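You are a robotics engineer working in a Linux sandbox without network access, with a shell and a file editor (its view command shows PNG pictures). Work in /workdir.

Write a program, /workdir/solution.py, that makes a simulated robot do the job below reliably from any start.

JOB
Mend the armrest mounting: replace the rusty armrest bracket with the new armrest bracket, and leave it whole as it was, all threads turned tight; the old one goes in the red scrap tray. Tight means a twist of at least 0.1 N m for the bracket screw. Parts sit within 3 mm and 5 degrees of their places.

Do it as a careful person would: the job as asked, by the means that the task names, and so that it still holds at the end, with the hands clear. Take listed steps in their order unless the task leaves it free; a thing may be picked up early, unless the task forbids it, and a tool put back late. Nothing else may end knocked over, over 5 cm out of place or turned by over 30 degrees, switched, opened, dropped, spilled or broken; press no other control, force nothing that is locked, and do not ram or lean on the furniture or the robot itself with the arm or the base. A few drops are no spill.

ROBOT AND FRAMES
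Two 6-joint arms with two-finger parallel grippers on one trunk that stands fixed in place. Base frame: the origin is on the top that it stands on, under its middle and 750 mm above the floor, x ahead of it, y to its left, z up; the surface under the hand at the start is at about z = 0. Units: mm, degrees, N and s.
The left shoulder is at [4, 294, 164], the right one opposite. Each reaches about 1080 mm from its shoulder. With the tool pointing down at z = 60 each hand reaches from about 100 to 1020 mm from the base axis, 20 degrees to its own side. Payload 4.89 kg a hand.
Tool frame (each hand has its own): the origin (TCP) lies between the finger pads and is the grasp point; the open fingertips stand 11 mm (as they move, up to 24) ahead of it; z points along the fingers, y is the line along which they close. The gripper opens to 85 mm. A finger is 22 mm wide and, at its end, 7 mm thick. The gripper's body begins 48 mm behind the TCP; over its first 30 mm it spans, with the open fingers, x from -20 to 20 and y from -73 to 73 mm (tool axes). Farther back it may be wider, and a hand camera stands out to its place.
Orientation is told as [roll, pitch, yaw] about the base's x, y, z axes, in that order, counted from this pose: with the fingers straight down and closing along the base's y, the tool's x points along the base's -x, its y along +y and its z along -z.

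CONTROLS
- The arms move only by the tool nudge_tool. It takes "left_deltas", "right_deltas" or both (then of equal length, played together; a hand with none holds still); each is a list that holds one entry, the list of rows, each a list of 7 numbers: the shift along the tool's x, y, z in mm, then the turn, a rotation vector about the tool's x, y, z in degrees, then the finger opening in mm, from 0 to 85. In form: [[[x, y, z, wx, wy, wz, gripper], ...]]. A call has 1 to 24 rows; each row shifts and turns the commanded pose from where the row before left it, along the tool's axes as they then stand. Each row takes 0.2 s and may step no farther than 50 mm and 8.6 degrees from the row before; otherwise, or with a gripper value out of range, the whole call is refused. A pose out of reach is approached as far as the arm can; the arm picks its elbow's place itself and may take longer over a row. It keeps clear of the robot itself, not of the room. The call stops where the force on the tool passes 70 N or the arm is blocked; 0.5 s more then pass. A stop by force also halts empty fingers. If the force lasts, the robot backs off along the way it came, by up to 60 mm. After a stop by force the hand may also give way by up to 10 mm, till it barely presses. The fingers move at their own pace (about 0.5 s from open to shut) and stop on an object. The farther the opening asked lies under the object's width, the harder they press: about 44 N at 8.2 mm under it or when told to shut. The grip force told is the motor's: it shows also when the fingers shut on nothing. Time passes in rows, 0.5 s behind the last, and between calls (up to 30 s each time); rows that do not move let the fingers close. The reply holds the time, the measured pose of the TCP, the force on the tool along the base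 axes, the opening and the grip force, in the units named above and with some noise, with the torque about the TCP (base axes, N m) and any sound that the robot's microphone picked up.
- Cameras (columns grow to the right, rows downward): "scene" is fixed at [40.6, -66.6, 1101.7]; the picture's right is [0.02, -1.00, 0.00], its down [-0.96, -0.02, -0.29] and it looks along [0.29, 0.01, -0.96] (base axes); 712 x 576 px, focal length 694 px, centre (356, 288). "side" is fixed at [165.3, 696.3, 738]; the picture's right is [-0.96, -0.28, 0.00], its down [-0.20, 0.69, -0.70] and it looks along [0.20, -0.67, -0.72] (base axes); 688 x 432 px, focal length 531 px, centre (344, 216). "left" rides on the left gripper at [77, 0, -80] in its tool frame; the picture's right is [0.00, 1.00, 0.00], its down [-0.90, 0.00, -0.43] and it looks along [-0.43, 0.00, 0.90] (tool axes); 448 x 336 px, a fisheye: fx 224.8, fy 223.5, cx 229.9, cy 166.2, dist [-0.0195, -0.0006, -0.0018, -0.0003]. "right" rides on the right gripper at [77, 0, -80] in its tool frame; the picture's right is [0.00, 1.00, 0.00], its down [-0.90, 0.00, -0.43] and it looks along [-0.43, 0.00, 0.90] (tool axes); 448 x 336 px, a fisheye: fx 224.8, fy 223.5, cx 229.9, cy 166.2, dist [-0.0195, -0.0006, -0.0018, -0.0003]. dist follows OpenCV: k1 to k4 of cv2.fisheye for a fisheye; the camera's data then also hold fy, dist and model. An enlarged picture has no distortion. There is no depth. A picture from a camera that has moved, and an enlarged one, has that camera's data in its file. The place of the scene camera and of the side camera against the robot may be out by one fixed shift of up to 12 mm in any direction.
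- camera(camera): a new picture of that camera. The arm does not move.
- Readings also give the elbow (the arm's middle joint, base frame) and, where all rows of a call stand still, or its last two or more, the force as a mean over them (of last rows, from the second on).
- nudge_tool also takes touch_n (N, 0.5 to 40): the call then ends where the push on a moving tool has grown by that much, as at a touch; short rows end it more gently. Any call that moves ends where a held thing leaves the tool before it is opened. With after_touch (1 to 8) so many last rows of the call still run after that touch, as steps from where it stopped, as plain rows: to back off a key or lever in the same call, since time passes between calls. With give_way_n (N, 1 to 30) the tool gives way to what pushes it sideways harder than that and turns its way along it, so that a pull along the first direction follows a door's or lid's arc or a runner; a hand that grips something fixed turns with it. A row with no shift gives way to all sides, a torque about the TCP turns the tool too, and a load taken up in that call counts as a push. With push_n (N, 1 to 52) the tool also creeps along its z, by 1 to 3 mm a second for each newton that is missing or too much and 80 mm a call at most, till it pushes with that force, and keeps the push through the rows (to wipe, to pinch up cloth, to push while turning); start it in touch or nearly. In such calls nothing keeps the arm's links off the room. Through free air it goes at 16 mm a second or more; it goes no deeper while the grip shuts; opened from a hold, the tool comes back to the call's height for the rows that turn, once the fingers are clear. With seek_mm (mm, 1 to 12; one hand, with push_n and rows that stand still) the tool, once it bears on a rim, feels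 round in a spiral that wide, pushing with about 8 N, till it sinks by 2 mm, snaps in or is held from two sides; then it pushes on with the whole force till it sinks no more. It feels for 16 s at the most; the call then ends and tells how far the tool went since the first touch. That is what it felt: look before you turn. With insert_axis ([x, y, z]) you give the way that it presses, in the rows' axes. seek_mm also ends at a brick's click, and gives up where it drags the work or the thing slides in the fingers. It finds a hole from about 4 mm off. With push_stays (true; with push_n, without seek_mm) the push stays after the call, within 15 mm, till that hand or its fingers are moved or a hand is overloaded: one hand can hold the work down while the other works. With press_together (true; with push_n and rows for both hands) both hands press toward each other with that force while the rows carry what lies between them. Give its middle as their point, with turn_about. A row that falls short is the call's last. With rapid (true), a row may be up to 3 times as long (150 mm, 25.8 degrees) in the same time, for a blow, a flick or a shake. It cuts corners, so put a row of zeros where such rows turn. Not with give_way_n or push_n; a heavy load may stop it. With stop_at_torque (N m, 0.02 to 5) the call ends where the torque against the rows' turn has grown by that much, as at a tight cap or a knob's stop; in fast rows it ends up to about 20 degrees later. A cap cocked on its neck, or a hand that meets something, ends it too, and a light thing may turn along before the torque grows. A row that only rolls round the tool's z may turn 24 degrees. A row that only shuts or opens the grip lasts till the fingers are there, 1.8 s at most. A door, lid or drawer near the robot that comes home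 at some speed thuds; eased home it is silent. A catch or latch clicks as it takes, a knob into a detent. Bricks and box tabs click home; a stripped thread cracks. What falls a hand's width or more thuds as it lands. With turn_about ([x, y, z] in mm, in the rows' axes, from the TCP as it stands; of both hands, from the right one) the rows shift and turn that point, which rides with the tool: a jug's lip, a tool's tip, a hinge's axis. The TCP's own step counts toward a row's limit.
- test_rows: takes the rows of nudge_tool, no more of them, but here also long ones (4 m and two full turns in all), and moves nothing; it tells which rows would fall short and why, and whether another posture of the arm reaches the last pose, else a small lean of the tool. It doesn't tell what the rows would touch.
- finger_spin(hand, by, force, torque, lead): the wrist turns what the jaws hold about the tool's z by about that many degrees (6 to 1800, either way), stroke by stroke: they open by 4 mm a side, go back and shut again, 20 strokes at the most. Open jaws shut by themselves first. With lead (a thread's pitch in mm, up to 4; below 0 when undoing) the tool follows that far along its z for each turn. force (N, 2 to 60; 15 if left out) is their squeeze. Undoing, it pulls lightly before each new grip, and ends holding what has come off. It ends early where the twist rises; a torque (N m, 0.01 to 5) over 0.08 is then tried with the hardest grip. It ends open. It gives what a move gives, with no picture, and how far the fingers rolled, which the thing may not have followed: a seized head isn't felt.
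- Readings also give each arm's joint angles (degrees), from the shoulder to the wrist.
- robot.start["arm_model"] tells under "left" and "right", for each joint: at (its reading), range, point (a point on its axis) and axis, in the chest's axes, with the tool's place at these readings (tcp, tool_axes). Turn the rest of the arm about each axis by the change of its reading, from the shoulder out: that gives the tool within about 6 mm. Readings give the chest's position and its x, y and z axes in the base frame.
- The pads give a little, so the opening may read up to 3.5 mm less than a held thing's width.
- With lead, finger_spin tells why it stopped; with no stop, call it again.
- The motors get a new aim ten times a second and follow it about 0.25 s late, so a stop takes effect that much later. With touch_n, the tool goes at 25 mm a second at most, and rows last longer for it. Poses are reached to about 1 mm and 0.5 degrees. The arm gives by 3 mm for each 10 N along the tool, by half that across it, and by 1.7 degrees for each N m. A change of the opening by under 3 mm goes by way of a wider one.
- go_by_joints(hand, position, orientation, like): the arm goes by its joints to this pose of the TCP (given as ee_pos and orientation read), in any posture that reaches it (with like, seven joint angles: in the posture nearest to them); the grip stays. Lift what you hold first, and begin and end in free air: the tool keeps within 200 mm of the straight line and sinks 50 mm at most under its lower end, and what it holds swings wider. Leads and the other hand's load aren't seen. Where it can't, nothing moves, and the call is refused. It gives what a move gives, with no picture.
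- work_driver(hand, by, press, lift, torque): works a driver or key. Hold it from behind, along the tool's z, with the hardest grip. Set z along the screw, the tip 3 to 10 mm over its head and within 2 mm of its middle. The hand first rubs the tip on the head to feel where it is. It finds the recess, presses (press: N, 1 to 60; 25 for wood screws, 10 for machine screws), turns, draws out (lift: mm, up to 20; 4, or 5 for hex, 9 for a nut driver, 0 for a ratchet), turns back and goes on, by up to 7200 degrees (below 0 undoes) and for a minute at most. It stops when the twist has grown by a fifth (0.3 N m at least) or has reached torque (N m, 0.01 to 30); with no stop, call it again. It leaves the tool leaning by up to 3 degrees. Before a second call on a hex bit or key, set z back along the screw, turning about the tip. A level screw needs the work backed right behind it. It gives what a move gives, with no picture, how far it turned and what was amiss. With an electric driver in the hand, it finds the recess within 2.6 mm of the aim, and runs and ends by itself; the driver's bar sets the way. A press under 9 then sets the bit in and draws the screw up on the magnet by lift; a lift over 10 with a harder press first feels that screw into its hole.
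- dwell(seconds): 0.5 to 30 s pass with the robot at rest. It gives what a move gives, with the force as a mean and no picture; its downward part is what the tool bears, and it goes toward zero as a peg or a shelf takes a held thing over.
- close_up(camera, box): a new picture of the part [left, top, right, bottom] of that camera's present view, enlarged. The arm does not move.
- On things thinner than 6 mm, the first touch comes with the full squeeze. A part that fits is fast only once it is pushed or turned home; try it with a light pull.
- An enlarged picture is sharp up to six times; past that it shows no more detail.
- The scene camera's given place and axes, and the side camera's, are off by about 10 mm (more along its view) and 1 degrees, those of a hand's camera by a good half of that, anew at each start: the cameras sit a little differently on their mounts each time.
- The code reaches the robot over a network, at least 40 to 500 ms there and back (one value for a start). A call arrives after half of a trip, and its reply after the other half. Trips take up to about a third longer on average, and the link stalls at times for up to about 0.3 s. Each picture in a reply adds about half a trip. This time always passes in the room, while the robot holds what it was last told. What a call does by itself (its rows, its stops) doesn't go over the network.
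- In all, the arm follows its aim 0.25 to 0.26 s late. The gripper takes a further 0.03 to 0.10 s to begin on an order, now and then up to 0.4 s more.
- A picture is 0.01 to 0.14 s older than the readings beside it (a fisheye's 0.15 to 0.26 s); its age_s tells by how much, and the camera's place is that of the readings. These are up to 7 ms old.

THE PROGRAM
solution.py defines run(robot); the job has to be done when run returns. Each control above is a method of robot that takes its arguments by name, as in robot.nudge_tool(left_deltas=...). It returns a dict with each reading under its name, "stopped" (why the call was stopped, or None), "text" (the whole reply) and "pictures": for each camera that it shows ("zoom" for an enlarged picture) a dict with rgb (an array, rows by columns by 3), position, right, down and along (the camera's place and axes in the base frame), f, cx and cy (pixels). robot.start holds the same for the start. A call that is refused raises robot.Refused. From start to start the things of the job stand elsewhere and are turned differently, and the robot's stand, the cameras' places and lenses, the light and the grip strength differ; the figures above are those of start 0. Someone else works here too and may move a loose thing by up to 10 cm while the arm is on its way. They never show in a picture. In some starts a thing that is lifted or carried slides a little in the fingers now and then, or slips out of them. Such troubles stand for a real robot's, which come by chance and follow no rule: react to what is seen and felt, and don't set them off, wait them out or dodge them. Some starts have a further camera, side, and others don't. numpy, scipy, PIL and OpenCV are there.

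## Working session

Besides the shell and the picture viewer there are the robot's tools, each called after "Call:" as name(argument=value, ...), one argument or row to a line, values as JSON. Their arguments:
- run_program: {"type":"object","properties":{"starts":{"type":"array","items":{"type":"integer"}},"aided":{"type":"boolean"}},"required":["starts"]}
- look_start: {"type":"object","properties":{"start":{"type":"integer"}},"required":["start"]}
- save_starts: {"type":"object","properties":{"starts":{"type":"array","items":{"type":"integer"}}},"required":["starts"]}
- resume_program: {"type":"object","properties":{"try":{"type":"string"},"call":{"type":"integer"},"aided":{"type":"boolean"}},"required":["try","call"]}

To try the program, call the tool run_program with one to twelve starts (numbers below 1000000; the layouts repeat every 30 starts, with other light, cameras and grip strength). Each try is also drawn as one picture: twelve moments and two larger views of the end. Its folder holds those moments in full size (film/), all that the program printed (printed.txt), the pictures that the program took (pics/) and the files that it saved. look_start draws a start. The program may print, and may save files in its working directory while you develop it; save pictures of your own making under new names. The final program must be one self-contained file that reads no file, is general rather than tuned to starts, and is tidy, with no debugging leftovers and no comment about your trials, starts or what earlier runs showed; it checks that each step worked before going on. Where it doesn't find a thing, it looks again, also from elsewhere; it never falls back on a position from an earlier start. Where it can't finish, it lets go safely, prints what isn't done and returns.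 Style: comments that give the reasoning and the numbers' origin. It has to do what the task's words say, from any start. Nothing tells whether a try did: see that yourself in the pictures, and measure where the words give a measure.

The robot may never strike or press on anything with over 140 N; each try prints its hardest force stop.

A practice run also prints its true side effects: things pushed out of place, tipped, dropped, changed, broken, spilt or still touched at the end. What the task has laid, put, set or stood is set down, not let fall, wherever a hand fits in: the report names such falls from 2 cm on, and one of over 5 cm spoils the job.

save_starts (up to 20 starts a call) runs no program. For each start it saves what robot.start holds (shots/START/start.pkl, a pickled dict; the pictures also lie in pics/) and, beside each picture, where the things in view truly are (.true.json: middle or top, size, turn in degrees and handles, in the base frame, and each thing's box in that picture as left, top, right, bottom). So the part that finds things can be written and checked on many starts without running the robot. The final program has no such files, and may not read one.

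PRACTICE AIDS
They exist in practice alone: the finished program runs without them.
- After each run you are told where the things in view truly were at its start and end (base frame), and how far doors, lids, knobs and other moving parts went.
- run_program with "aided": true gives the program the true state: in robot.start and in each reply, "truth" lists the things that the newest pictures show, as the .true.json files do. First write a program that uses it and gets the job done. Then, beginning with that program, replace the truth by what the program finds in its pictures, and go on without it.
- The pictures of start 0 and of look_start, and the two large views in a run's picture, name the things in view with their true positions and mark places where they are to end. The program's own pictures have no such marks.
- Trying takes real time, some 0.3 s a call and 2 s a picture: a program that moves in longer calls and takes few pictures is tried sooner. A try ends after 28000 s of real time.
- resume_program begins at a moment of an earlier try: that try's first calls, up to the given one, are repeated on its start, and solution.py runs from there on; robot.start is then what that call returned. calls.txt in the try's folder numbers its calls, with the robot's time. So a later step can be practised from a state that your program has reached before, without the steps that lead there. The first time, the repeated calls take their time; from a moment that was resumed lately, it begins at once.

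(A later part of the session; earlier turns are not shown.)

View /workdir/v/a.png

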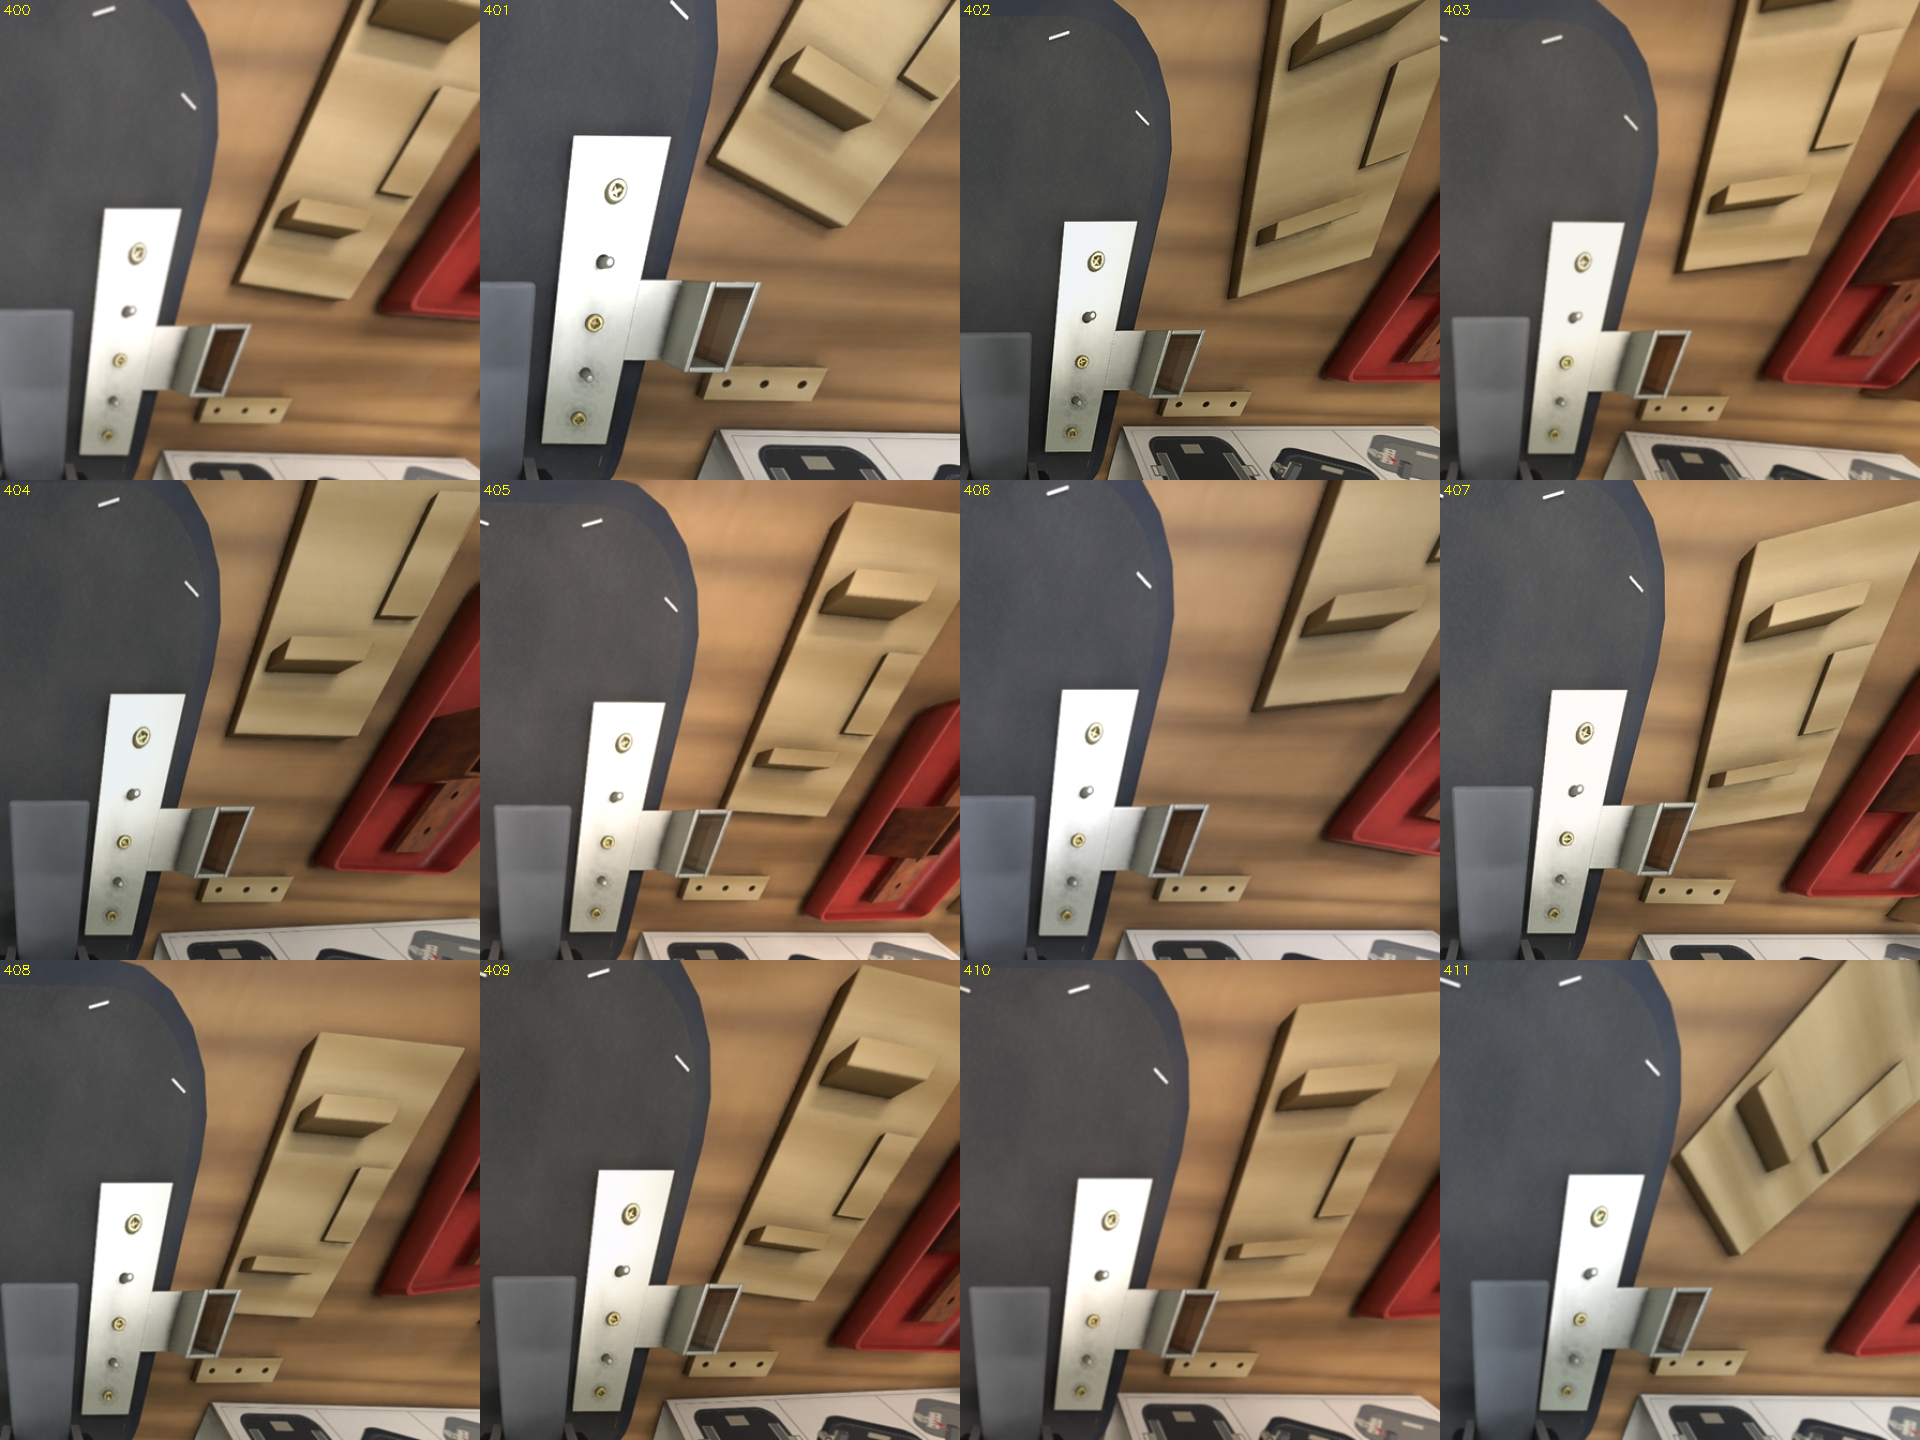

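View /workdir/runs/061_start406/film.png

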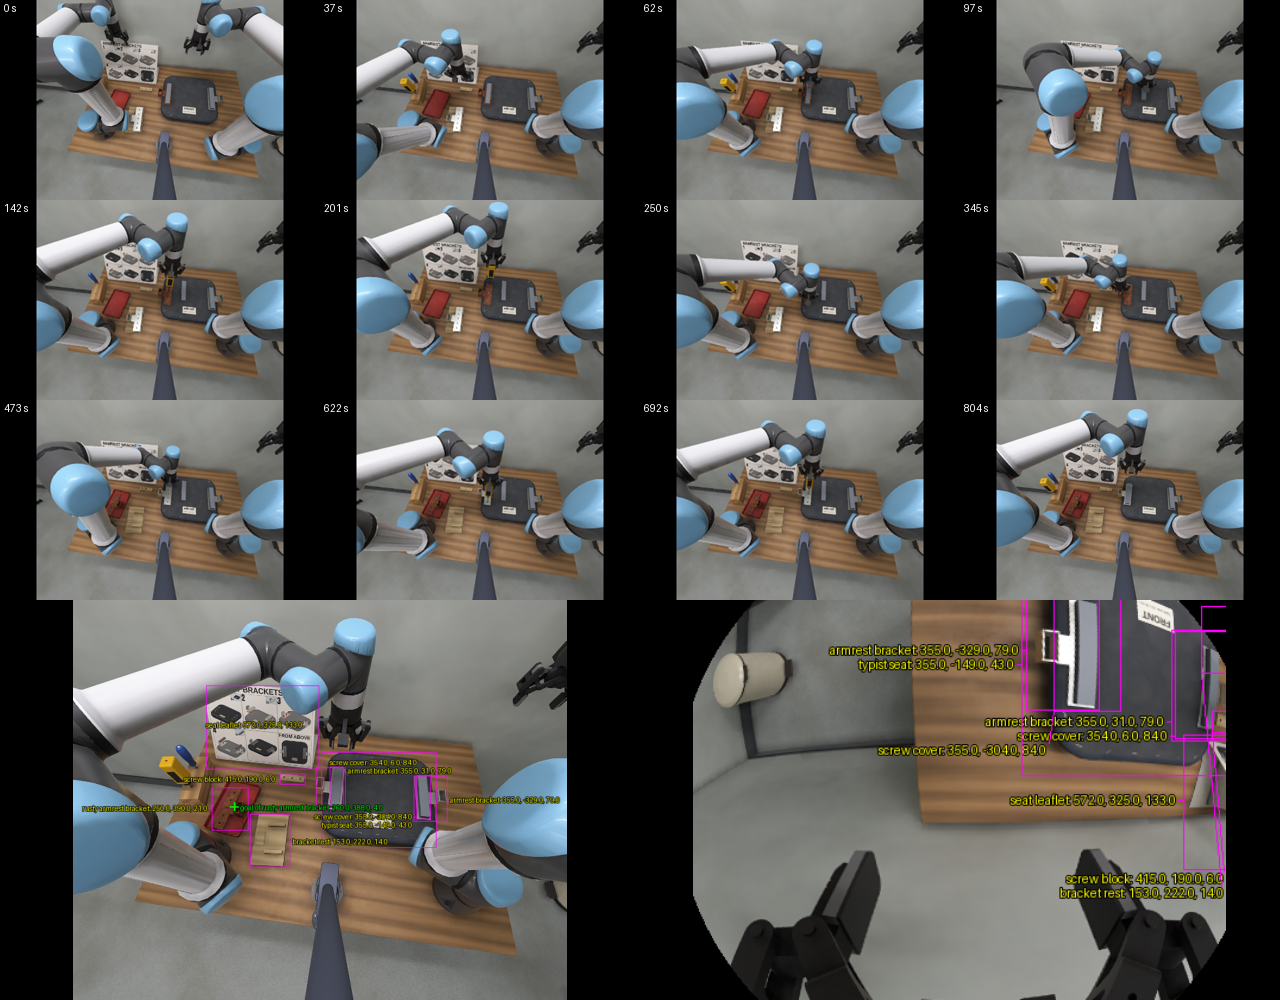

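Call:
run_program(
  starts=[412,413,414,415,416,417,418,419,423,424,425,426],
)

```text
start 412: the program ran to its end; ended at 730 s after 467 calls; force stops 0; side effects: none; picture: runs/062_start412/film.png
truly, at the start (base frame, mm): armrest bracket middle [336.0, 167.0, 37.0], turned -91.0 degrees; armrest bracket middle [405.0, -330.0, 79.0], turned 90.0 degrees; screw cover middle [405.0, 5.0, 84.0], turned -90.0 degrees; screw cover middle [405.0, -305.0, 84.0], turned -90.0 degrees; rusty armrest bracket middle [405.0, 30.0, 79.0], turned -90.0 degrees; scrap top [362.0, 369.0, 4.0], turned -95.0 degrees; seat leaflet middle [617.0, 379.0, 133.0], turned -93.0 degrees; screw block middle [465.0, 190.0, 6.0], turned -90.0 degrees; typist seat middle [405.0, -150.0, 43.0], turned -90.0 degrees; bracket rest middle [336.0, 167.0, 14.0], turned -91.0 degrees; red scrap tray middle [362.0, 369.0, 13.0], turned -95.0 degrees; cross screwdriver middle [353.0, 515.0, 101.0], turned -3.0 degrees; electric cross screwdriver middle [270.0, 520.0, 159.0], turned -3.0 degrees; way bar (green end pushed in: it drives in; red: o middle [270.0, 525.0, 108.0], slid to -5.0 (shut -5.0, open 5.0)
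truly, at the end (base frame, mm): armrest bracket middle [405.0, 31.0, 79.0], turned -90.0 degrees; armrest bracket middle [405.0, -329.0, 79.0], turned 90.0 degrees; screw cover middle [405.0, 6.0, 84.0], turned -90.0 degrees; screw cover middle [405.0, -304.0, 84.0], turned -90.0 degrees; rusty armrest bracket middle [362.0, 368.0, 21.0], turned 86.0 degrees; scrap top [362.0, 369.0, 4.0], turned -95.0 degrees; typist seat middle [405.0, -149.0, 43.0], turned -90.0 degrees; bracket rest middle [336.0, 167.0, 14.0], turned -91.0 degrees; screw block middle [466.0, 190.0, 6.0], turned -90.0 degrees
truly, parts that move: way bar (green end pushed in: it drives in; red: o slides from -5 (shut) to 5 (open) mm: -5 at the start, -5 to 5 on the way, 5 at the end; electric cross screwdriver shaft turns from 0 (shut) to 360 (open) degrees: 0 at the start, 0 to 15160.1 on the way, 5571.1 at the end
done: the things found
done: the cover taken off
done: screw 1 undone
done: screw 2 undone
done: screw 3 undone
done: the driver put back
done: screw 1 taken out
done: screw 2 taken out
done: screw 3 taken out
done: the rusty bracket in the tray
done: the new bracket on the pins
done: screw 3 put in
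done: screw 2 put in
done: screw 1 put in
done: screw 1 driven tight
done: screw 2 driven tight
done: screw 3 driven tight
done: the driver put back
done: the cover put on

start 413: the program ran to its end; ended at 676 s after 463 calls; force stops 0; side effects: none; picture: runs/062_start413/film.png
truly, at the start (base frame, mm): armrest bracket middle [278.0, 120.0, 37.0], turned -80.0 degrees; armrest bracket middle [355.0, -380.0, 79.0], turned 90.0 degrees; screw cover middle [355.0, -45.0, 84.0], turned -90.0 degrees; screw cover middle [355.0, -355.0, 84.0], turned -90.0 degrees; rusty armrest bracket middle [355.0, -20.0, 79.0], turned -90.0 degrees; scrap top [312.0, 333.0, 4.0], turned -77.0 degrees; seat leaflet middle [557.0, 298.0, 133.0], turned -89.0 degrees; screw block middle [415.0, 140.0, 6.0], turned -90.0 degrees; typist seat middle [355.0, -200.0, 43.0], turned -90.0 degrees; bracket rest middle [278.0, 120.0, 14.0], turned -80.0 degrees; cross screwdriver middle [362.0, 488.0, 101.0], turned 5.0 degrees; red scrap tray middle [312.0, 333.0, 13.0], turned -77.0 degrees; electric cross screwdriver middle [278.0, 482.0, 159.0], turned 5.0 degrees; way bar (green end pushed in: it drives in; red: o middle [278.0, 486.0, 108.0], slid to -5.0 (shut -5.0, open 5.0)
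truly, at the end (base frame, mm): armrest bracket middle [354.0, -19.0, 79.0], turned -90.0 degrees; armrest bracket middle [355.0, -380.0, 79.0], turned 90.0 degrees; screw cover middle [354.0, -45.0, 84.0], turned -90.0 degrees; screw cover middle [355.0, -355.0, 84.0], turned -90.0 degrees; rusty armrest bracket middle [311.0, 332.0, 21.0], turned 102.0 degrees; scrap top [312.0, 333.0, 4.0], turned -77.0 degrees; typist seat middle [355.0, -200.0, 43.0], turned -90.0 degrees; bracket rest middle [278.0, 120.0, 14.0], turned -80.0 degrees; screw block middle [415.0, 141.0, 6.0], turned -90.0 degrees; seat leaflet middle [557.0, 298.0, 133.0], turned -89.0 degrees
truly, parts that move: way bar (green end pushed in: it drives in; red: o slides from -5 (shut) to 5 (open) mm: -5 at the start, -5 to 5 on the way, 5 at the end; electric cross screwdriver shaft turns from 0 (shut) to 360 (open) degrees: 0 at the start, 0 to 14907.4 on the way, 6700.5 at the end
done: the things found
done: the cover taken off
done: screw 1 undone
done: screw 2 undone
done: screw 3 undone
done: the driver put back
done: screw 1 taken out
done: screw 2 taken out
done: screw 3 taken out
done: the rusty bracket in the tray
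done: the new bracket on the pins
done: screw 3 put in
done: screw 2 put in
done: screw 1 put in
done: screw 1 driven tight
done: screw 2 driven tight
done: screw 3 driven tight
done: the driver put back
done: the cover put on

start 414: the program ran to its end; ended at 978 s after 567 calls; force stops 0; side effects: none; picture: runs/062_start414/film.png
truly, at the start (base frame, mm): armrest bracket middle [197.0, 177.0, 37.0], turned -82.0 degrees; armrest bracket middle [405.0, -330.0, 79.0], turned 90.0 degrees; screw cover middle [405.0, 5.0, 84.0], turned -90.0 degrees; screw cover middle [405.0, -305.0, 84.0], turned -90.0 degrees; rusty armrest bracket middle [405.0, 30.0, 79.0], turned -90.0 degrees; scrap top [323.0, 373.0, 4.0], turned -77.0 degrees; typist seat middle [405.0, -150.0, 43.0], turned -90.0 degrees; seat leaflet middle [611.0, 349.0, 133.0], turned -85.0 degrees; screw block middle [465.0, 190.0, 6.0], turned -90.0 degrees; cross screwdriver middle [346.0, 528.0, 101.0], turned -6.0 degrees; red scrap tray middle [323.0, 373.0, 13.0], turned -77.0 degrees; electric cross screwdriver middle [263.0, 538.0, 159.0], turned -6.0 degrees
truly, at the end (base frame, mm): armrest bracket middle [404.0, 31.0, 79.0], turned -90.0 degrees; armrest bracket middle [405.0, -329.0, 79.0], turned 90.0 degrees; screw cover middle [404.0, 6.0, 84.0], turned -90.0 degrees; screw cover middle [405.0, -304.0, 84.0], turned -90.0 degrees; rusty armrest bracket middle [323.0, 371.0, 21.0], turned 104.0 degrees; scrap top [323.0, 373.0, 4.0], turned -77.0 degrees; typist seat middle [405.0, -149.0, 43.0], turned -90.0 degrees; screw block middle [465.0, 190.0, 6.0], turned -90.0 degrees; bracket rest middle [197.0, 177.0, 14.0], turned -82.0 degrees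; seat leaflet middle [611.0, 349.0, 133.0], turned -85.0 degrees
truly, parts that move: way bar (green end pushed in: it drives in; red: o slides from -5 (shut) to 5 (open) mm: -5 at the start, -5 to 5 on the way, 5 at the end; electric cross screwdriver shaft turns from 0 (shut) to 360 (open) degrees: 0 at the start, 0 to 15414.2 on the way, 6758.2 at the end
done: the things found
done: the cover taken off
done: screw 1 undone
done: screw 2 undone
done: screw 3 undone
done: the driver put back
trouble: stopped in row 10 (left hand): the held thing left the tool; the commanded pose is now the measured one
trouble: the fingers shut to 1 mm, not on the screw
trouble: the fingers shut to 0 mm, not on the screw
done: screw 1 taken out
done: screw 2 taken out
done: screw 3 taken out
done: the rusty bracket in the tray
done: the new bracket on the pins
done: screw 3 put in
done: screw 2 put in
done: screw 1 put in
done: screw 1 driven tight
done: screw 2 driven tight
done: screw 3 driven tight
done: the driver put back
done: the cover put on

start 415: the program ran to its end; ended at 696 s after 472 calls; force stops 0; side effects: none; picture: runs/062_start415/film.png
truly, at the start (base frame, mm): armrest bracket middle [169.0, 172.0, 37.0], turned -103.0 degrees; armrest bracket middle [355.0, -380.0, 79.0], turned 90.0 degrees; screw cover middle [355.0, -45.0, 84.0], turned -90.0 degrees; screw cover middle [355.0, -355.0, 84.0], turned -90.0 degrees; rusty armrest bracket middle [355.0, -20.0, 79.0], turned -90.0 degrees; scrap top [285.0, 335.0, 4.0], turned -90.0 degrees; seat leaflet middle [570.0, 313.0, 133.0], turned -90.0 degrees; typist seat middle [355.0, -200.0, 43.0], turned -90.0 degrees; screw block middle [415.0, 140.0, 6.0], turned -90.0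 degrees; cross screwdriver middle [388.0, 495.0, 101.0], turned 14.0 degrees; electric cross screwdriver middle [307.0, 475.0, 159.0], turned 14.0 degrees; red scrap tray middle [285.0, 335.0, 13.0], turned -90.0 degrees; way bar (green end pushed in: it drives in; red: o middle [306.0, 479.0, 108.0], slid to -5.0 (shut -5.0, open 5.0)
truly, at the end (base frame, mm): armrest bracket middle [355.0, -19.0, 79.0], turned -90.0 degrees; armrest bracket middle [355.0, -380.0, 79.0], turned 90.0 degrees; screw cover middle [355.0, -45.0, 84.0], turned -90.0 degrees; screw cover middle [355.0, -355.0, 84.0], turned -90.0 degrees; rusty armrest bracket middle [285.0, 334.0, 21.0], turned 90.0 degrees; scrap top [285.0, 335.0, 4.0], turned -90.0 degrees; typist seat middle [355.0, -200.0, 43.0], turned -90.0 degrees; screw block middle [415.0, 138.0, 6.0], turned -90.0 degrees; bracket rest middle [169.0, 172.0, 14.0], turned -103.0 degrees
truly, parts that move: way bar (green end pushed in: it drives in; red: o slides from -5 (shut) to 5 (open) mm: -5 at the start, -5 to 5 on the way, 5 at the end; electric cross screwdriver shaft turns from 0 (shut) to 360 (open) degrees: 0 at the start, 0 to 14860.8 on the way, 6926.5 at the end
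done: the things found
done: the cover taken off
done: screw 1 undone
done: screw 2 undone
done: screw 3 undone
done: the driver put back
done: screw 1 taken out
done: screw 2 taken out
done: screw 3 taken out
done: the rusty bracket in the tray
done: the new bracket on the pins
done: screw 3 put in
done: screw 2 put in
done: screw 1 put in
done: screw 1 driven tight
done: screw 2 driven tight
done: screw 3 driven tight
done: the driver put back
done: the cover put on

start 416: the program ran to its end; ended at 719 s after 460 calls; force stops 0; side effects: none; picture: runs/062_start416/film.png
truly, at the start (base frame, mm): armrest bracket middle [195.0, 158.0, 37.0], turned -80.0 degrees; armrest bracket middle [405.0, -330.0, 79.0], turned 90.0 degrees; screw cover middle [405.0, 5.0, 84.0], turned -90.0 degrees; screw cover middle [405.0, -305.0, 84.0], turned -90.0 degrees; rusty armrest bracket middle [405.0, 30.0, 79.0], turned -90.0 degrees; scrap top [270.0, 348.0, 4.0], turned -94.0 degrees; seat leaflet middle [611.0, 350.0, 133.0], turned -87.0 degrees; screw block middle [465.0, 190.0, 6.0], turned -90.0 degrees; typist seat middle [405.0, -150.0, 43.0], turned -90.0 degrees; cross screwdriver middle [403.0, 535.0, 101.0], turned 5.0 degrees; electric cross screwdriver middle [320.0, 528.0, 159.0], turned 5.0 degrees; red scrap tray middle [270.0, 348.0, 13.0], turned -94.0 degrees; way bar (green end pushed in: it drives in; red: o middle [320.0, 533.0, 108.0], slid to -5.0 (shut -5.0, open 5.0); tool block middle [362.0, 531.0, 35.0], turned 5.0 degrees; bracket rest middle [195.0, 158.0, 14.0], turned -80.0 degrees; electric cross screwdriver shaft middle [320.0, 528.0, 55.0], turned to 0.0 degrees (shut 0.0, open 360.0)
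truly, at the end (base frame, mm): armrest bracket middle [404.0, 30.0, 79.0], turned -90.0 degrees; armrest bracket middle [405.0, -330.0, 79.0], turned 90.0 degrees; screw cover middle [405.0, 5.0, 84.0], turned -90.0 degrees; screw cover middle [405.0, -305.0, 84.0], turned -90.0 degrees; rusty armrest bracket middle [267.0, 346.0, 21.0], turned 85.0 degrees; scrap top [270.0, 348.0, 4.0], turned -94.0 degrees; typist seat middle [405.0, -150.0, 43.0], turned -90.0 degrees; screw block middle [465.0, 192.0, 6.0], turned -90.0 degrees; bracket rest middle [195.0, 158.0, 14.0], turned -80.0 degrees; seat leaflet middle [611.0, 350.0, 133.0], turned -87.0 degrees
truly, parts that move: way bar (green end pushed in: it drives in; red: o slides from -5 (shut) to 5 (open) mm: -5 at the start, -5 to 5 on the way, 5 at the end; electric cross screwdriver shaft turns from 0 (shut) to 360 (open) degrees: 0 at the start, -0.7 to 15264.2 on the way, 8304 at the end
done: the things found
done: the cover taken off
done: screw 1 undone
done: screw 2 undone
done: screw 3 undone
done: the driver put back
done: screw 1 taken out
done: screw 2 taken out
done: screw 3 taken out
done: the rusty bracket in the tray
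done: the new bracket on the pins
done: screw 3 put in
done: screw 2 put in
done: screw 1 put in
done: screw 1 driven tight
done: screw 2 driven tight
done: screw 3 driven tight
done: the driver put back
done: the cover put on

start 417: the program ran to its end; ended at 515 s after 360 calls; force stops 0; side effects: none; picture: runs/062_start417/film.png
truly, at the start (base frame, mm): armrest bracket middle [233.0, 224.0, 37.0], turned -91.0 degrees; armrest bracket middle [355.0, -330.0, 79.0], turned 90.0 degrees; screw cover middle [355.0, 5.0, 84.0], turned -90.0 degrees; screw cover middle [355.0, -305.0, 84.0], turned -90.0 degrees; rusty armrest bracket middle [355.0, 30.0, 79.0], turned -90.0 degrees; scrap top [256.0, 392.0, 4.0], turned -91.0 degrees; seat leaflet middle [573.0, 389.0, 133.0], turned -91.0 degrees; screw block middle [415.0, 190.0, 6.0], turned -90.0 degrees; typist seat middle [355.0, -150.0, 43.0], turned -90.0 degrees
truly, at the end (base frame, mm): armrest bracket middle [248.0, 262.0, 31.0], turned -90.0 degrees; armrest bracket middle [355.0, -330.0, 79.0], turned 90.0 degrees; bracket screw middle [415.0, 191.0, 12.0], turned -166.0 degrees; bracket screw middle [415.0, 156.0, 12.0], turned 81.0 degrees; screw cover middle [397.0, -103.0, 79.0], turned -90.0 degrees; screw cover middle [355.0, -305.0, 84.0], turned -90.0 degrees; rusty armrest bracket middle [264.0, 366.0, 21.0], turned 90.0 degrees; scrap top [254.0, 381.0, 4.0], turned -90.0 degrees; electric cross screwdriver middle [179.0, 545.0, 159.0], turned 2.0 degrees; cross screwdriver middle [261.0, 546.0, 101.0], turned 2.0 degrees; red scrap tray middle [254.0, 381.0, 13.0], turned -90.0 degrees; bracket rest middle [233.0, 222.0, 14.0], turned -91.0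 degrees; way bar (green end pushed in: it drives in; red: o middle [178.0, 550.0, 108.0], slid to -5.0 (shut -5.0, open 5.0); electric cross screwdriver shaft middle [177.0, 544.0, 55.0], turned to 16467.0 degrees (shut 0.0, open 360.0); tool block middle [220.0, 545.0, 35.0], turned 2.0 degrees; screw block middle [415.0, 190.0, 6.0], turned -90.0 degrees
truly, parts that move: way bar (green end pushed in: it drives in; red: o slides from -5 (shut) to 5 (open) mm: -5 at the start, -5 to -5 on the way, -5 at the end; electric cross screwdriver shaft turns from 0 (shut) to 360 (open) degrees: 0 at the start, 0 to 16467 on the way, 16467 at the end
done: the things found
done: the cover taken off
done: screw 1 undone
done: screw 2 undone
done: screw 3 undone
done: the driver put back
done: screw 1 taken out
done: screw 2 taken out
done: screw 3 taken out
done: the rusty bracket in the tray
trouble: stopped in row 8 (left hand): the held thing left the tool; the commanded pose is now the measured one
trouble: the fingers met something on the way to the new bracket
trouble: the fingers met something on the way to the new bracket
trouble: the fingers met something on the way to the new bracket
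trouble: the fingers met something on the way to the new bracket
trouble: the fingers met something on the way to the new bracket
trouble: the fingers shut to 52 mm, not on the new bracket
trouble: the fingers met something on the way to the new bracket
trouble: the fingers met something on the way to the new bracket
stopped: the fingers met something on the way to the new bracket
not done: the new bracket on the pins; screw 3 put in; screw 2 put in; screw 1 put in; screw 1 driven tight; screw 2 driven tight; screw 3 driven tight; the driver put back; the cover put on

start 418: the program ran to its end; ended at 654 s after 459 calls; force stops 0; side effects: none; picture: runs/062_start418/film.png
truly, at the start (base frame, mm): armrest bracket middle [317.0, 83.0, 37.0], turned -81.0 degrees; armrest bracket middle [405.0, -430.0, 79.0], turned 90.0 degrees; screw cover middle [405.0, -95.0, 84.0], turned -90.0 degrees; screw cover middle [405.0, -405.0, 84.0], turned -90.0 degrees; rusty armrest bracket middle [405.0, -70.0, 79.0], turned -90.0 degrees; scrap top [311.0, 278.0, 4.0], turned -112.0 degrees; seat leaflet middle [617.0, 206.0, 133.0], turned -88.0 degrees; screw block middle [465.0, 90.0, 6.0], turned -90.0 degrees; typist seat middle [405.0, -250.0, 43.0], turned -90.0 degrees; bracket rest middle [317.0, 83.0, 14.0], turned -81.0 degrees; red scrap tray middle [311.0, 278.0, 13.0], turned -112.0 degrees
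truly, at the end (base frame, mm): armrest bracket middle [404.0, -69.0, 79.0], turned -89.0 degrees; armrest bracket middle [405.0, -429.0, 79.0], turned 90.0 degrees; screw cover middle [404.0, -94.0, 84.0], turned -89.0 degrees; screw cover middle [405.0, -404.0, 84.0], turned -90.0 degrees; rusty armrest bracket middle [311.0, 277.0, 21.0], turned 69.0 degrees; scrap top [311.0, 278.0, 4.0], turned -112.0 degrees; typist seat middle [405.0, -249.0, 43.0], turned -90.0 degrees; screw block middle [465.0, 90.0, 6.0], turned -90.0 degrees; bracket rest middle [317.0, 83.0, 14.0], turned -81.0 degrees; seat leaflet middle [617.0, 206.0, 133.0], turned -88.0 degrees
truly, parts that move: way bar (green end pushed in: it drives in; red: o slides from -5 (shut) to 5 (open) mm: -5 at the start, -5 to 5 on the way, 5 at the end; electric cross screwdriver shaft turns from 0 (shut) to 360 (open) degrees: 0 at the start, -0.1 to 14825.9 on the way, 6669.7 at the end
done: the things found
done: the cover taken off
done: screw 1 undone
done: screw 2 undone
done: screw 3 undone
done: the driver put back
done: screw 1 taken out
done: screw 2 taken out
done: screw 3 taken out
done: the rusty bracket in the tray
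done: the new bracket on the pins
done: screw 3 put in
done: screw 2 put in
done: screw 1 put in
done: screw 1 driven tight
done: screw 2 driven tight
done: screw 3 driven tight
done: the driver put back
done: the cover put on

start 419: the program ran to its end; ended at 674 s after 457 calls; force stops 0; side effects: none; picture: runs/062_start419/film.png
truly, at the start (base frame, mm): armrest bracket middle [298.0, 165.0, 37.0], turned -104.0 degrees; armrest bracket middle [405.0, -380.0, 79.0], turned 90.0 degrees; screw cover middle [405.0, -45.0, 84.0], turned -90.0 degrees; screw cover middle [405.0, -355.0, 84.0], turned -90.0 degrees; rusty armrest bracket middle [405.0, -20.0, 79.0], turned -90.0 degrees; scrap top [321.0, 340.0, 4.0], turned -85.0 degrees; seat leaflet middle [609.0, 315.0, 133.0], turned -90.0 degrees; typist seat middle [405.0, -200.0, 43.0], turned -90.0 degrees; screw block middle [465.0, 140.0, 6.0], turned -90.0 degrees; electric cross screwdriver middle [331.0, 484.0, 159.0], turned 8.0 degrees; cross screwdriver middle [414.0, 495.0, 101.0], turned 8.0 degrees; bracket rest middle [298.0, 165.0, 14.0], turned -104.0 degrees; way bar (green end pushed in: it drives in; red: o middle [331.0, 489.0, 108.0], slid to -5.0 (shut -5.0, open 5.0); red scrap tray middle [321.0, 340.0, 13.0], turned -85.0 degrees
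truly, at the end (base frame, mm): armrest bracket middle [403.0, -19.0, 79.0], turned -90.0 degrees; armrest bracket middle [405.0, -380.0, 79.0], turned 90.0 degrees; screw cover middle [404.0, -45.0, 84.0], turned -90.0 degrees; screw cover middle [405.0, -355.0, 84.0], turned -90.0 degrees; rusty armrest bracket middle [320.0, 339.0, 21.0], turned 94.0 degrees; scrap top [321.0, 340.0, 4.0], turned -85.0 degrees; typist seat middle [404.0, -200.0, 43.0], turned -90.0 degrees; screw block middle [464.0, 139.0, 6.0], turned -90.0 degrees; bracket rest middle [298.0, 165.0, 14.0], turned -104.0 degrees
truly, parts that move: way bar (green end pushed in: it drives in; red: o slides from -5 (shut) to 5 (open) mm: -5 at the start, -5 to 5 on the way, 5 at the end; electric cross screwdriver shaft turns from 0 (shut) to 360 (open) degrees: 0 at the start, 0 to 14954.5 on the way, 7939.8 at the end
done: the things found
done: the cover taken off
done: screw 1 undone
done: screw 2 undone
done: screw 3 undone
done: the driver put back
done: screw 1 taken out
done: screw 2 taken out
done: screw 3 taken out
done: the rusty bracket in the tray
done: the new bracket on the pins
done: screw 3 put in
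done: screw 2 put in
done: screw 1 put in
done: screw 1 driven tight
done: screw 2 driven tight
done: screw 3 driven tight
done: the driver put back
done: the cover put on

start 423: the program ran to its end; ended at 713 s after 471 calls; force stops 0; side effects: none; picture: runs/062_start423/film.png
truly, at the start (base frame, mm): armrest bracket middle [239.0, 84.0, 37.0], turned -63.0 degrees; armrest bracket middle [355.0, -430.0, 79.0], turned 90.0 degrees; screw cover middle [355.0, -95.0, 84.0], turned -90.0 degrees; screw cover middle [355.0, -405.0, 84.0], turned -90.0 degrees; rusty armrest bracket middle [355.0, -70.0, 79.0], turned -90.0 degrees; scrap top [248.0, 299.0, 4.0], turned -94.0 degrees; seat leaflet middle [563.0, 253.0, 133.0], turned -85.0 degrees; screw block middle [415.0, 90.0, 6.0], turned -90.0 degrees; cross screwdriver middle [364.0, 447.0, 101.0], turned 1.0 degrees; typist seat middle [355.0, -250.0, 43.0], turned -90.0 degrees
truly, at the end (base frame, mm): armrest bracket middle [356.0, -69.0, 79.0], turned -90.0 degrees; armrest bracket middle [355.0, -429.0, 79.0], turned 90.0 degrees; screw cover middle [355.0, -94.0, 84.0], turned -90.0 degrees; screw cover middle [355.0, -404.0, 84.0], turned -90.0 degrees; rusty armrest bracket middle [248.0, 298.0, 21.0], turned 87.0 degrees; scrap top [248.0, 299.0, 4.0], turned -94.0 degrees; typist seat middle [355.0, -249.0, 43.0], turned -90.0 degrees; screw block middle [415.0, 90.0, 6.0], turned -90.0 degrees; bracket rest middle [239.0, 84.0, 14.0], turned -63.0 degrees; seat leaflet middle [563.0, 253.0, 133.0], turned -85.0 degrees
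truly, parts that move: way bar (green end pushed in: it drives in; red: o slides from -5 (shut) to 5 (open) mm: -5 at the start, -5 to 5 on the way, 5 at the end; electric cross screwdriver shaft turns from 0 (shut) to 360 (open) degrees: 0 at the start, 0 to 14970.6 on the way, 5196.4 at the end
done: the things found
done: the cover taken off
done: screw 1 undone
done: screw 2 undone
done: screw 3 undone
done: the driver put back
done: screw 1 taken out
done: screw 2 taken out
done: screw 3 taken out
done: the rusty bracket in the tray
done: the new bracket on the pins
done: screw 3 put in
done: screw 2 put in
done: screw 1 put in
done: screw 1 driven tight
done: screw 2 driven tight
done: screw 3 driven tight
done: the driver put back
done: the cover put on

start 424: the program ran to its end; ended at 723 s after 469 calls; force stops 0; side effects: none; picture: runs/062_start424/film.png
truly, at the start (base frame, mm): armrest bracket middle [323.0, 178.0, 37.0], turned -82.0 degrees; armrest bracket middle [405.0, -330.0, 79.0], turned 90.0 degrees; screw cover middle [405.0, 5.0, 84.0], turned -90.0 degrees; screw cover middle [405.0, -305.0, 84.0], turned -90.0 degrees; rusty armrest bracket middle [405.0, 30.0, 79.0], turned -90.0 degrees; scrap top [349.0, 358.0, 4.0], turned -85.0 degrees; seat leaflet middle [606.0, 354.0, 133.0], turned -89.0 degrees; typist seat middle [405.0, -150.0, 43.0], turned -90.0 degrees; cross screwdriver middle [422.0, 529.0, 101.0], turned -11.0 degrees; screw block middle [465.0, 190.0, 6.0], turned -90.0 degrees; electric cross screwdriver middle [340.0, 546.0, 159.0], turned -11.0 degrees; red scrap tray middle [349.0, 358.0, 13.0], turned -85.0 degrees; way bar (green end pushed in: it drives in; red: o middle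 [341.0, 550.0, 108.0], slid to -5.0 (shut -5.0, open 5.0); tool block middle [382.0, 537.0, 35.0], turned -11.0 degrees
truly, at the end (base frame, mm): armrest bracket middle [404.0, 30.0, 79.0], turned -90.0 degrees; armrest bracket middle [405.0, -330.0, 79.0], turned 90.0 degrees; screw cover middle [405.0, 5.0, 84.0], turned -90.0 degrees; screw cover middle [405.0, -305.0, 84.0], turned -90.0 degrees; rusty armrest bracket middle [350.0, 357.0, 21.0], turned 96.0 degrees; scrap top [349.0, 358.0, 4.0], turned -85.0 degrees; typist seat middle [405.0, -150.0, 43.0], turned -90.0 degrees; screw block middle [465.0, 191.0, 6.0], turned -90.0 degrees; bracket rest middle [323.0, 178.0, 14.0], turned -82.0 degrees; seat leaflet middle [606.0, 354.0, 133.0], turned -89.0 degrees
truly, parts that move: way bar (green end pushed in: it drives in; red: o slides from -5 (shut) to 5 (open) mm: -5 at the start, -5 to 5 on the way, 5 at the end; electric cross screwdriver shaft turns from 0 (shut) to 360 (open) degrees: 0 at the start, 0 to 19328.9 on the way, 11704.9 at the end
done: the things found
done: the cover taken off
done: screw 1 undone
done: screw 2 undone
done: screw 3 undone
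done: the driver put back
done: screw 1 taken out
done: screw 2 taken out
done: screw 3 taken out
done: the rusty bracket in the tray
done: the new bracket on the pins
done: screw 3 put in
done: screw 2 put in
done: screw 1 put in
done: screw 1 driven tight
done: screw 2 driven tight
done: screw 3 driven tight
done: the driver put back
done: the cover put on

start 425: the program ran to its end; ended at 740 s after 473 calls; force stops 0; side effects: none; picture: runs/062_start425/film.png
truly, at the start (base frame, mm): armrest bracket middle [239.0, 49.0, 37.0], turned -89.0 degrees; armrest bracket middle [405.0, -430.0, 79.0], turned 90.0 degrees; screw cover middle [405.0, -95.0, 84.0], turned -90.0 degrees; screw cover middle [405.0, -405.0, 84.0], turned -90.0 degrees; rusty armrest bracket middle [405.0, -70.0, 79.0], turned -90.0 degrees; scrap top [359.0, 264.0, 4.0], turned -77.0 degrees; seat leaflet middle [620.0, 207.0, 133.0], turned -88.0 degrees; screw block middle [465.0, 90.0, 6.0], turned -90.0 degrees; red scrap tray middle [359.0, 264.0, 13.0], turned -77.0 degrees; typist seat middle [405.0, -250.0, 43.0], turned -90.0 degrees; cross screwdriver middle [327.0, 424.0, 101.0], turned -2.0 degrees; bracket rest middle [239.0, 49.0, 14.0], turned -89.0 degrees
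truly, at the end (base frame, mm): armrest bracket middle [404.0, -69.0, 79.0], turned -90.0 degrees; armrest bracket middle [405.0, -429.0, 79.0], turned 90.0 degrees; screw cover middle [404.0, -94.0, 84.0], turned -89.0 degrees; screw cover middle [405.0, -404.0, 84.0], turned -90.0 degrees; rusty armrest bracket middle [358.0, 264.0, 21.0], turned 104.0 degrees; scrap top [359.0, 264.0, 4.0], turned -77.0 degrees; typist seat middle [405.0, -249.0, 43.0], turned -90.0 degrees; screw block middle [465.0, 90.0, 6.0], turned -90.0 degrees; bracket rest middle [239.0, 49.0, 14.0], turned -89.0 degrees; seat leaflet middle [620.0, 207.0, 133.0], turned -88.0 degrees
truly, parts that move: way bar (green end pushed in: it drives in; red: o slides from -5 (shut) to 5 (open) mm: -5 at the start, -5 to 5 on the way, 5 at the end; electric cross screwdriver shaft turns from 0 (shut) to 360 (open) degrees: 0 at the start, 0 to 15075.2 on the way, 7750.6 at the end
done: the things found
done: the cover taken off
done: screw 1 undone
done: screw 2 undone
done: screw 3 undone
done: the driver put back
done: screw 1 taken out
done: screw 2 taken out
done: screw 3 taken out
done: the rusty bracket in the tray
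done: the new bracket on the pins
done: screw 3 put in
done: screw 2 put in
done: screw 1 put in
done: screw 1 driven tight
done: screw 2 driven tight
done: screw 3 driven tight
done: the driver put back
trouble: stopped in row 3 (left hand): the held thing left the tool; the commanded pose is now the measured one
done: the cover put on

start 426: the program ran to its end; ended at 694 s after 469 calls; force stops 0; side effects: none; picture: runs/062_start426/film.png
truly, at the start (base frame, mm): armrest bracket middle [231.0, 154.0, 37.0], turned -103.0 degrees; armrest bracket middle [405.0, -380.0, 79.0], turned 90.0 degrees; screw cover middle [405.0, -45.0, 84.0], turned -90.0 degrees; screw cover middle [405.0, -355.0, 84.0], turned -90.0 degrees; rusty armrest bracket middle [405.0, -20.0, 79.0], turned -90.0 degrees; scrap top [329.0, 334.0, 4.0], turned -96.0 degrees; seat leaflet middle [619.0, 329.0, 133.0], turned -91.0 degrees; typist seat middle [405.0, -200.0, 43.0], turned -90.0 degrees; screw block middle [465.0, 140.0, 6.0], turned -90.0 degrees; cross screwdriver middle [322.0, 487.0, 101.0], turned -1.0 degrees
truly, at the end (base frame, mm): armrest bracket middle [404.0, -18.0, 79.0], turned -89.0 degrees; armrest bracket middle [406.0, -378.0, 79.0], turned 90.0 degrees; screw cover middle [404.0, -43.0, 84.0], turned -90.0 degrees; screw cover middle [405.0, -353.0, 84.0], turned -90.0 degrees; rusty armrest bracket middle [331.0, 331.0, 21.0], turned 85.0 degrees; scrap top [329.0, 334.0, 4.0], turned -96.0 degrees; typist seat middle [405.0, -198.0, 43.0], turned -90.0 degrees; screw block middle [466.0, 141.0, 6.0], turned -90.0 degrees; bracket rest middle [231.0, 154.0, 14.0], turned -103.0 degrees
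truly, parts that move: way bar (green end pushed in: it drives in; red: o slides from -5 (shut) to 5 (open) mm: -5 at the start, -5 to 5 on the way, 5 at the end; electric cross screwdriver shaft turns from 0 (shut) to 360 (open) degrees: 0 at the start, 0 to 16773.4 on the way, 8163.3 at the end
done: the things found
done: the cover taken off
done: screw 1 undone
done: screw 2 undone
done: screw 3 undone
done: the driver put back
done: screw 1 taken out
done: screw 2 taken out
done: screw 3 taken out
done: the rusty bracket in the tray
done: the new bracket on the pins
done: screw 3 put in
done: screw 2 put in
done: screw 1 put in
done: screw 1 driven tight
done: screw 2 driven tight
done: screw 3 driven tight
done: the driver put back
done: the cover put on
```

```bash
cd /workdir && cmp solution.py /tmp/solution_061.py && echo same && ls runs | tail -30 && cat runs/062_start417/printed.txt | tail -40 && wc -l runs/062_start417/calls.txt
```

```text
same
060_start351
060_start354
060_start355
060_start356
060_start357
060_start359
061_start400
061_start401
061_start402
061_start403
061_start404
061_start405
061_start406
061_start407
061_start408
061_start409
061_start410
061_start411
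062_start412
062_start413
062_start414
062_start415
062_start416
062_start417
062_start418
062_start419
062_start423
062_start424
062_start425
062_start426
done: the things found
done: the cover taken off
done: screw 1 undone
done: screw 2 undone
done: screw 3 undone
done: the driver put back
done: screw 1 taken out
done: screw 2 taken out
done: screw 3 taken out
done: the rusty bracket in the tray
trouble: stopped in row 8 (left hand): the held thing left the tool; the commanded pose is now the measured one
trouble: the fingers met something on the way to the new bracket
trouble: the fingers met something on the way to the new bracket
trouble: the fingers met something on the way to the new bracket
trouble: the fingers met something on the way to the new bracket
trouble: the fingers met something on the way to the new bracket
trouble: the fingers shut to 52 mm, not on the new bracket
trouble: the fingers met something on the way to the new bracket
trouble: the fingers met something on the way to the new bracket
stopped: the fingers met something on the way to the new bracket
not done: the new bracket on the pins; screw 3 put in; screw 2 put in; screw 1 put in; screw 1 driven tight; screw 2 driven tight; screw 3 driven tight; the driver put back; the cover put on
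360 runs/062_start417/calls.txt
```

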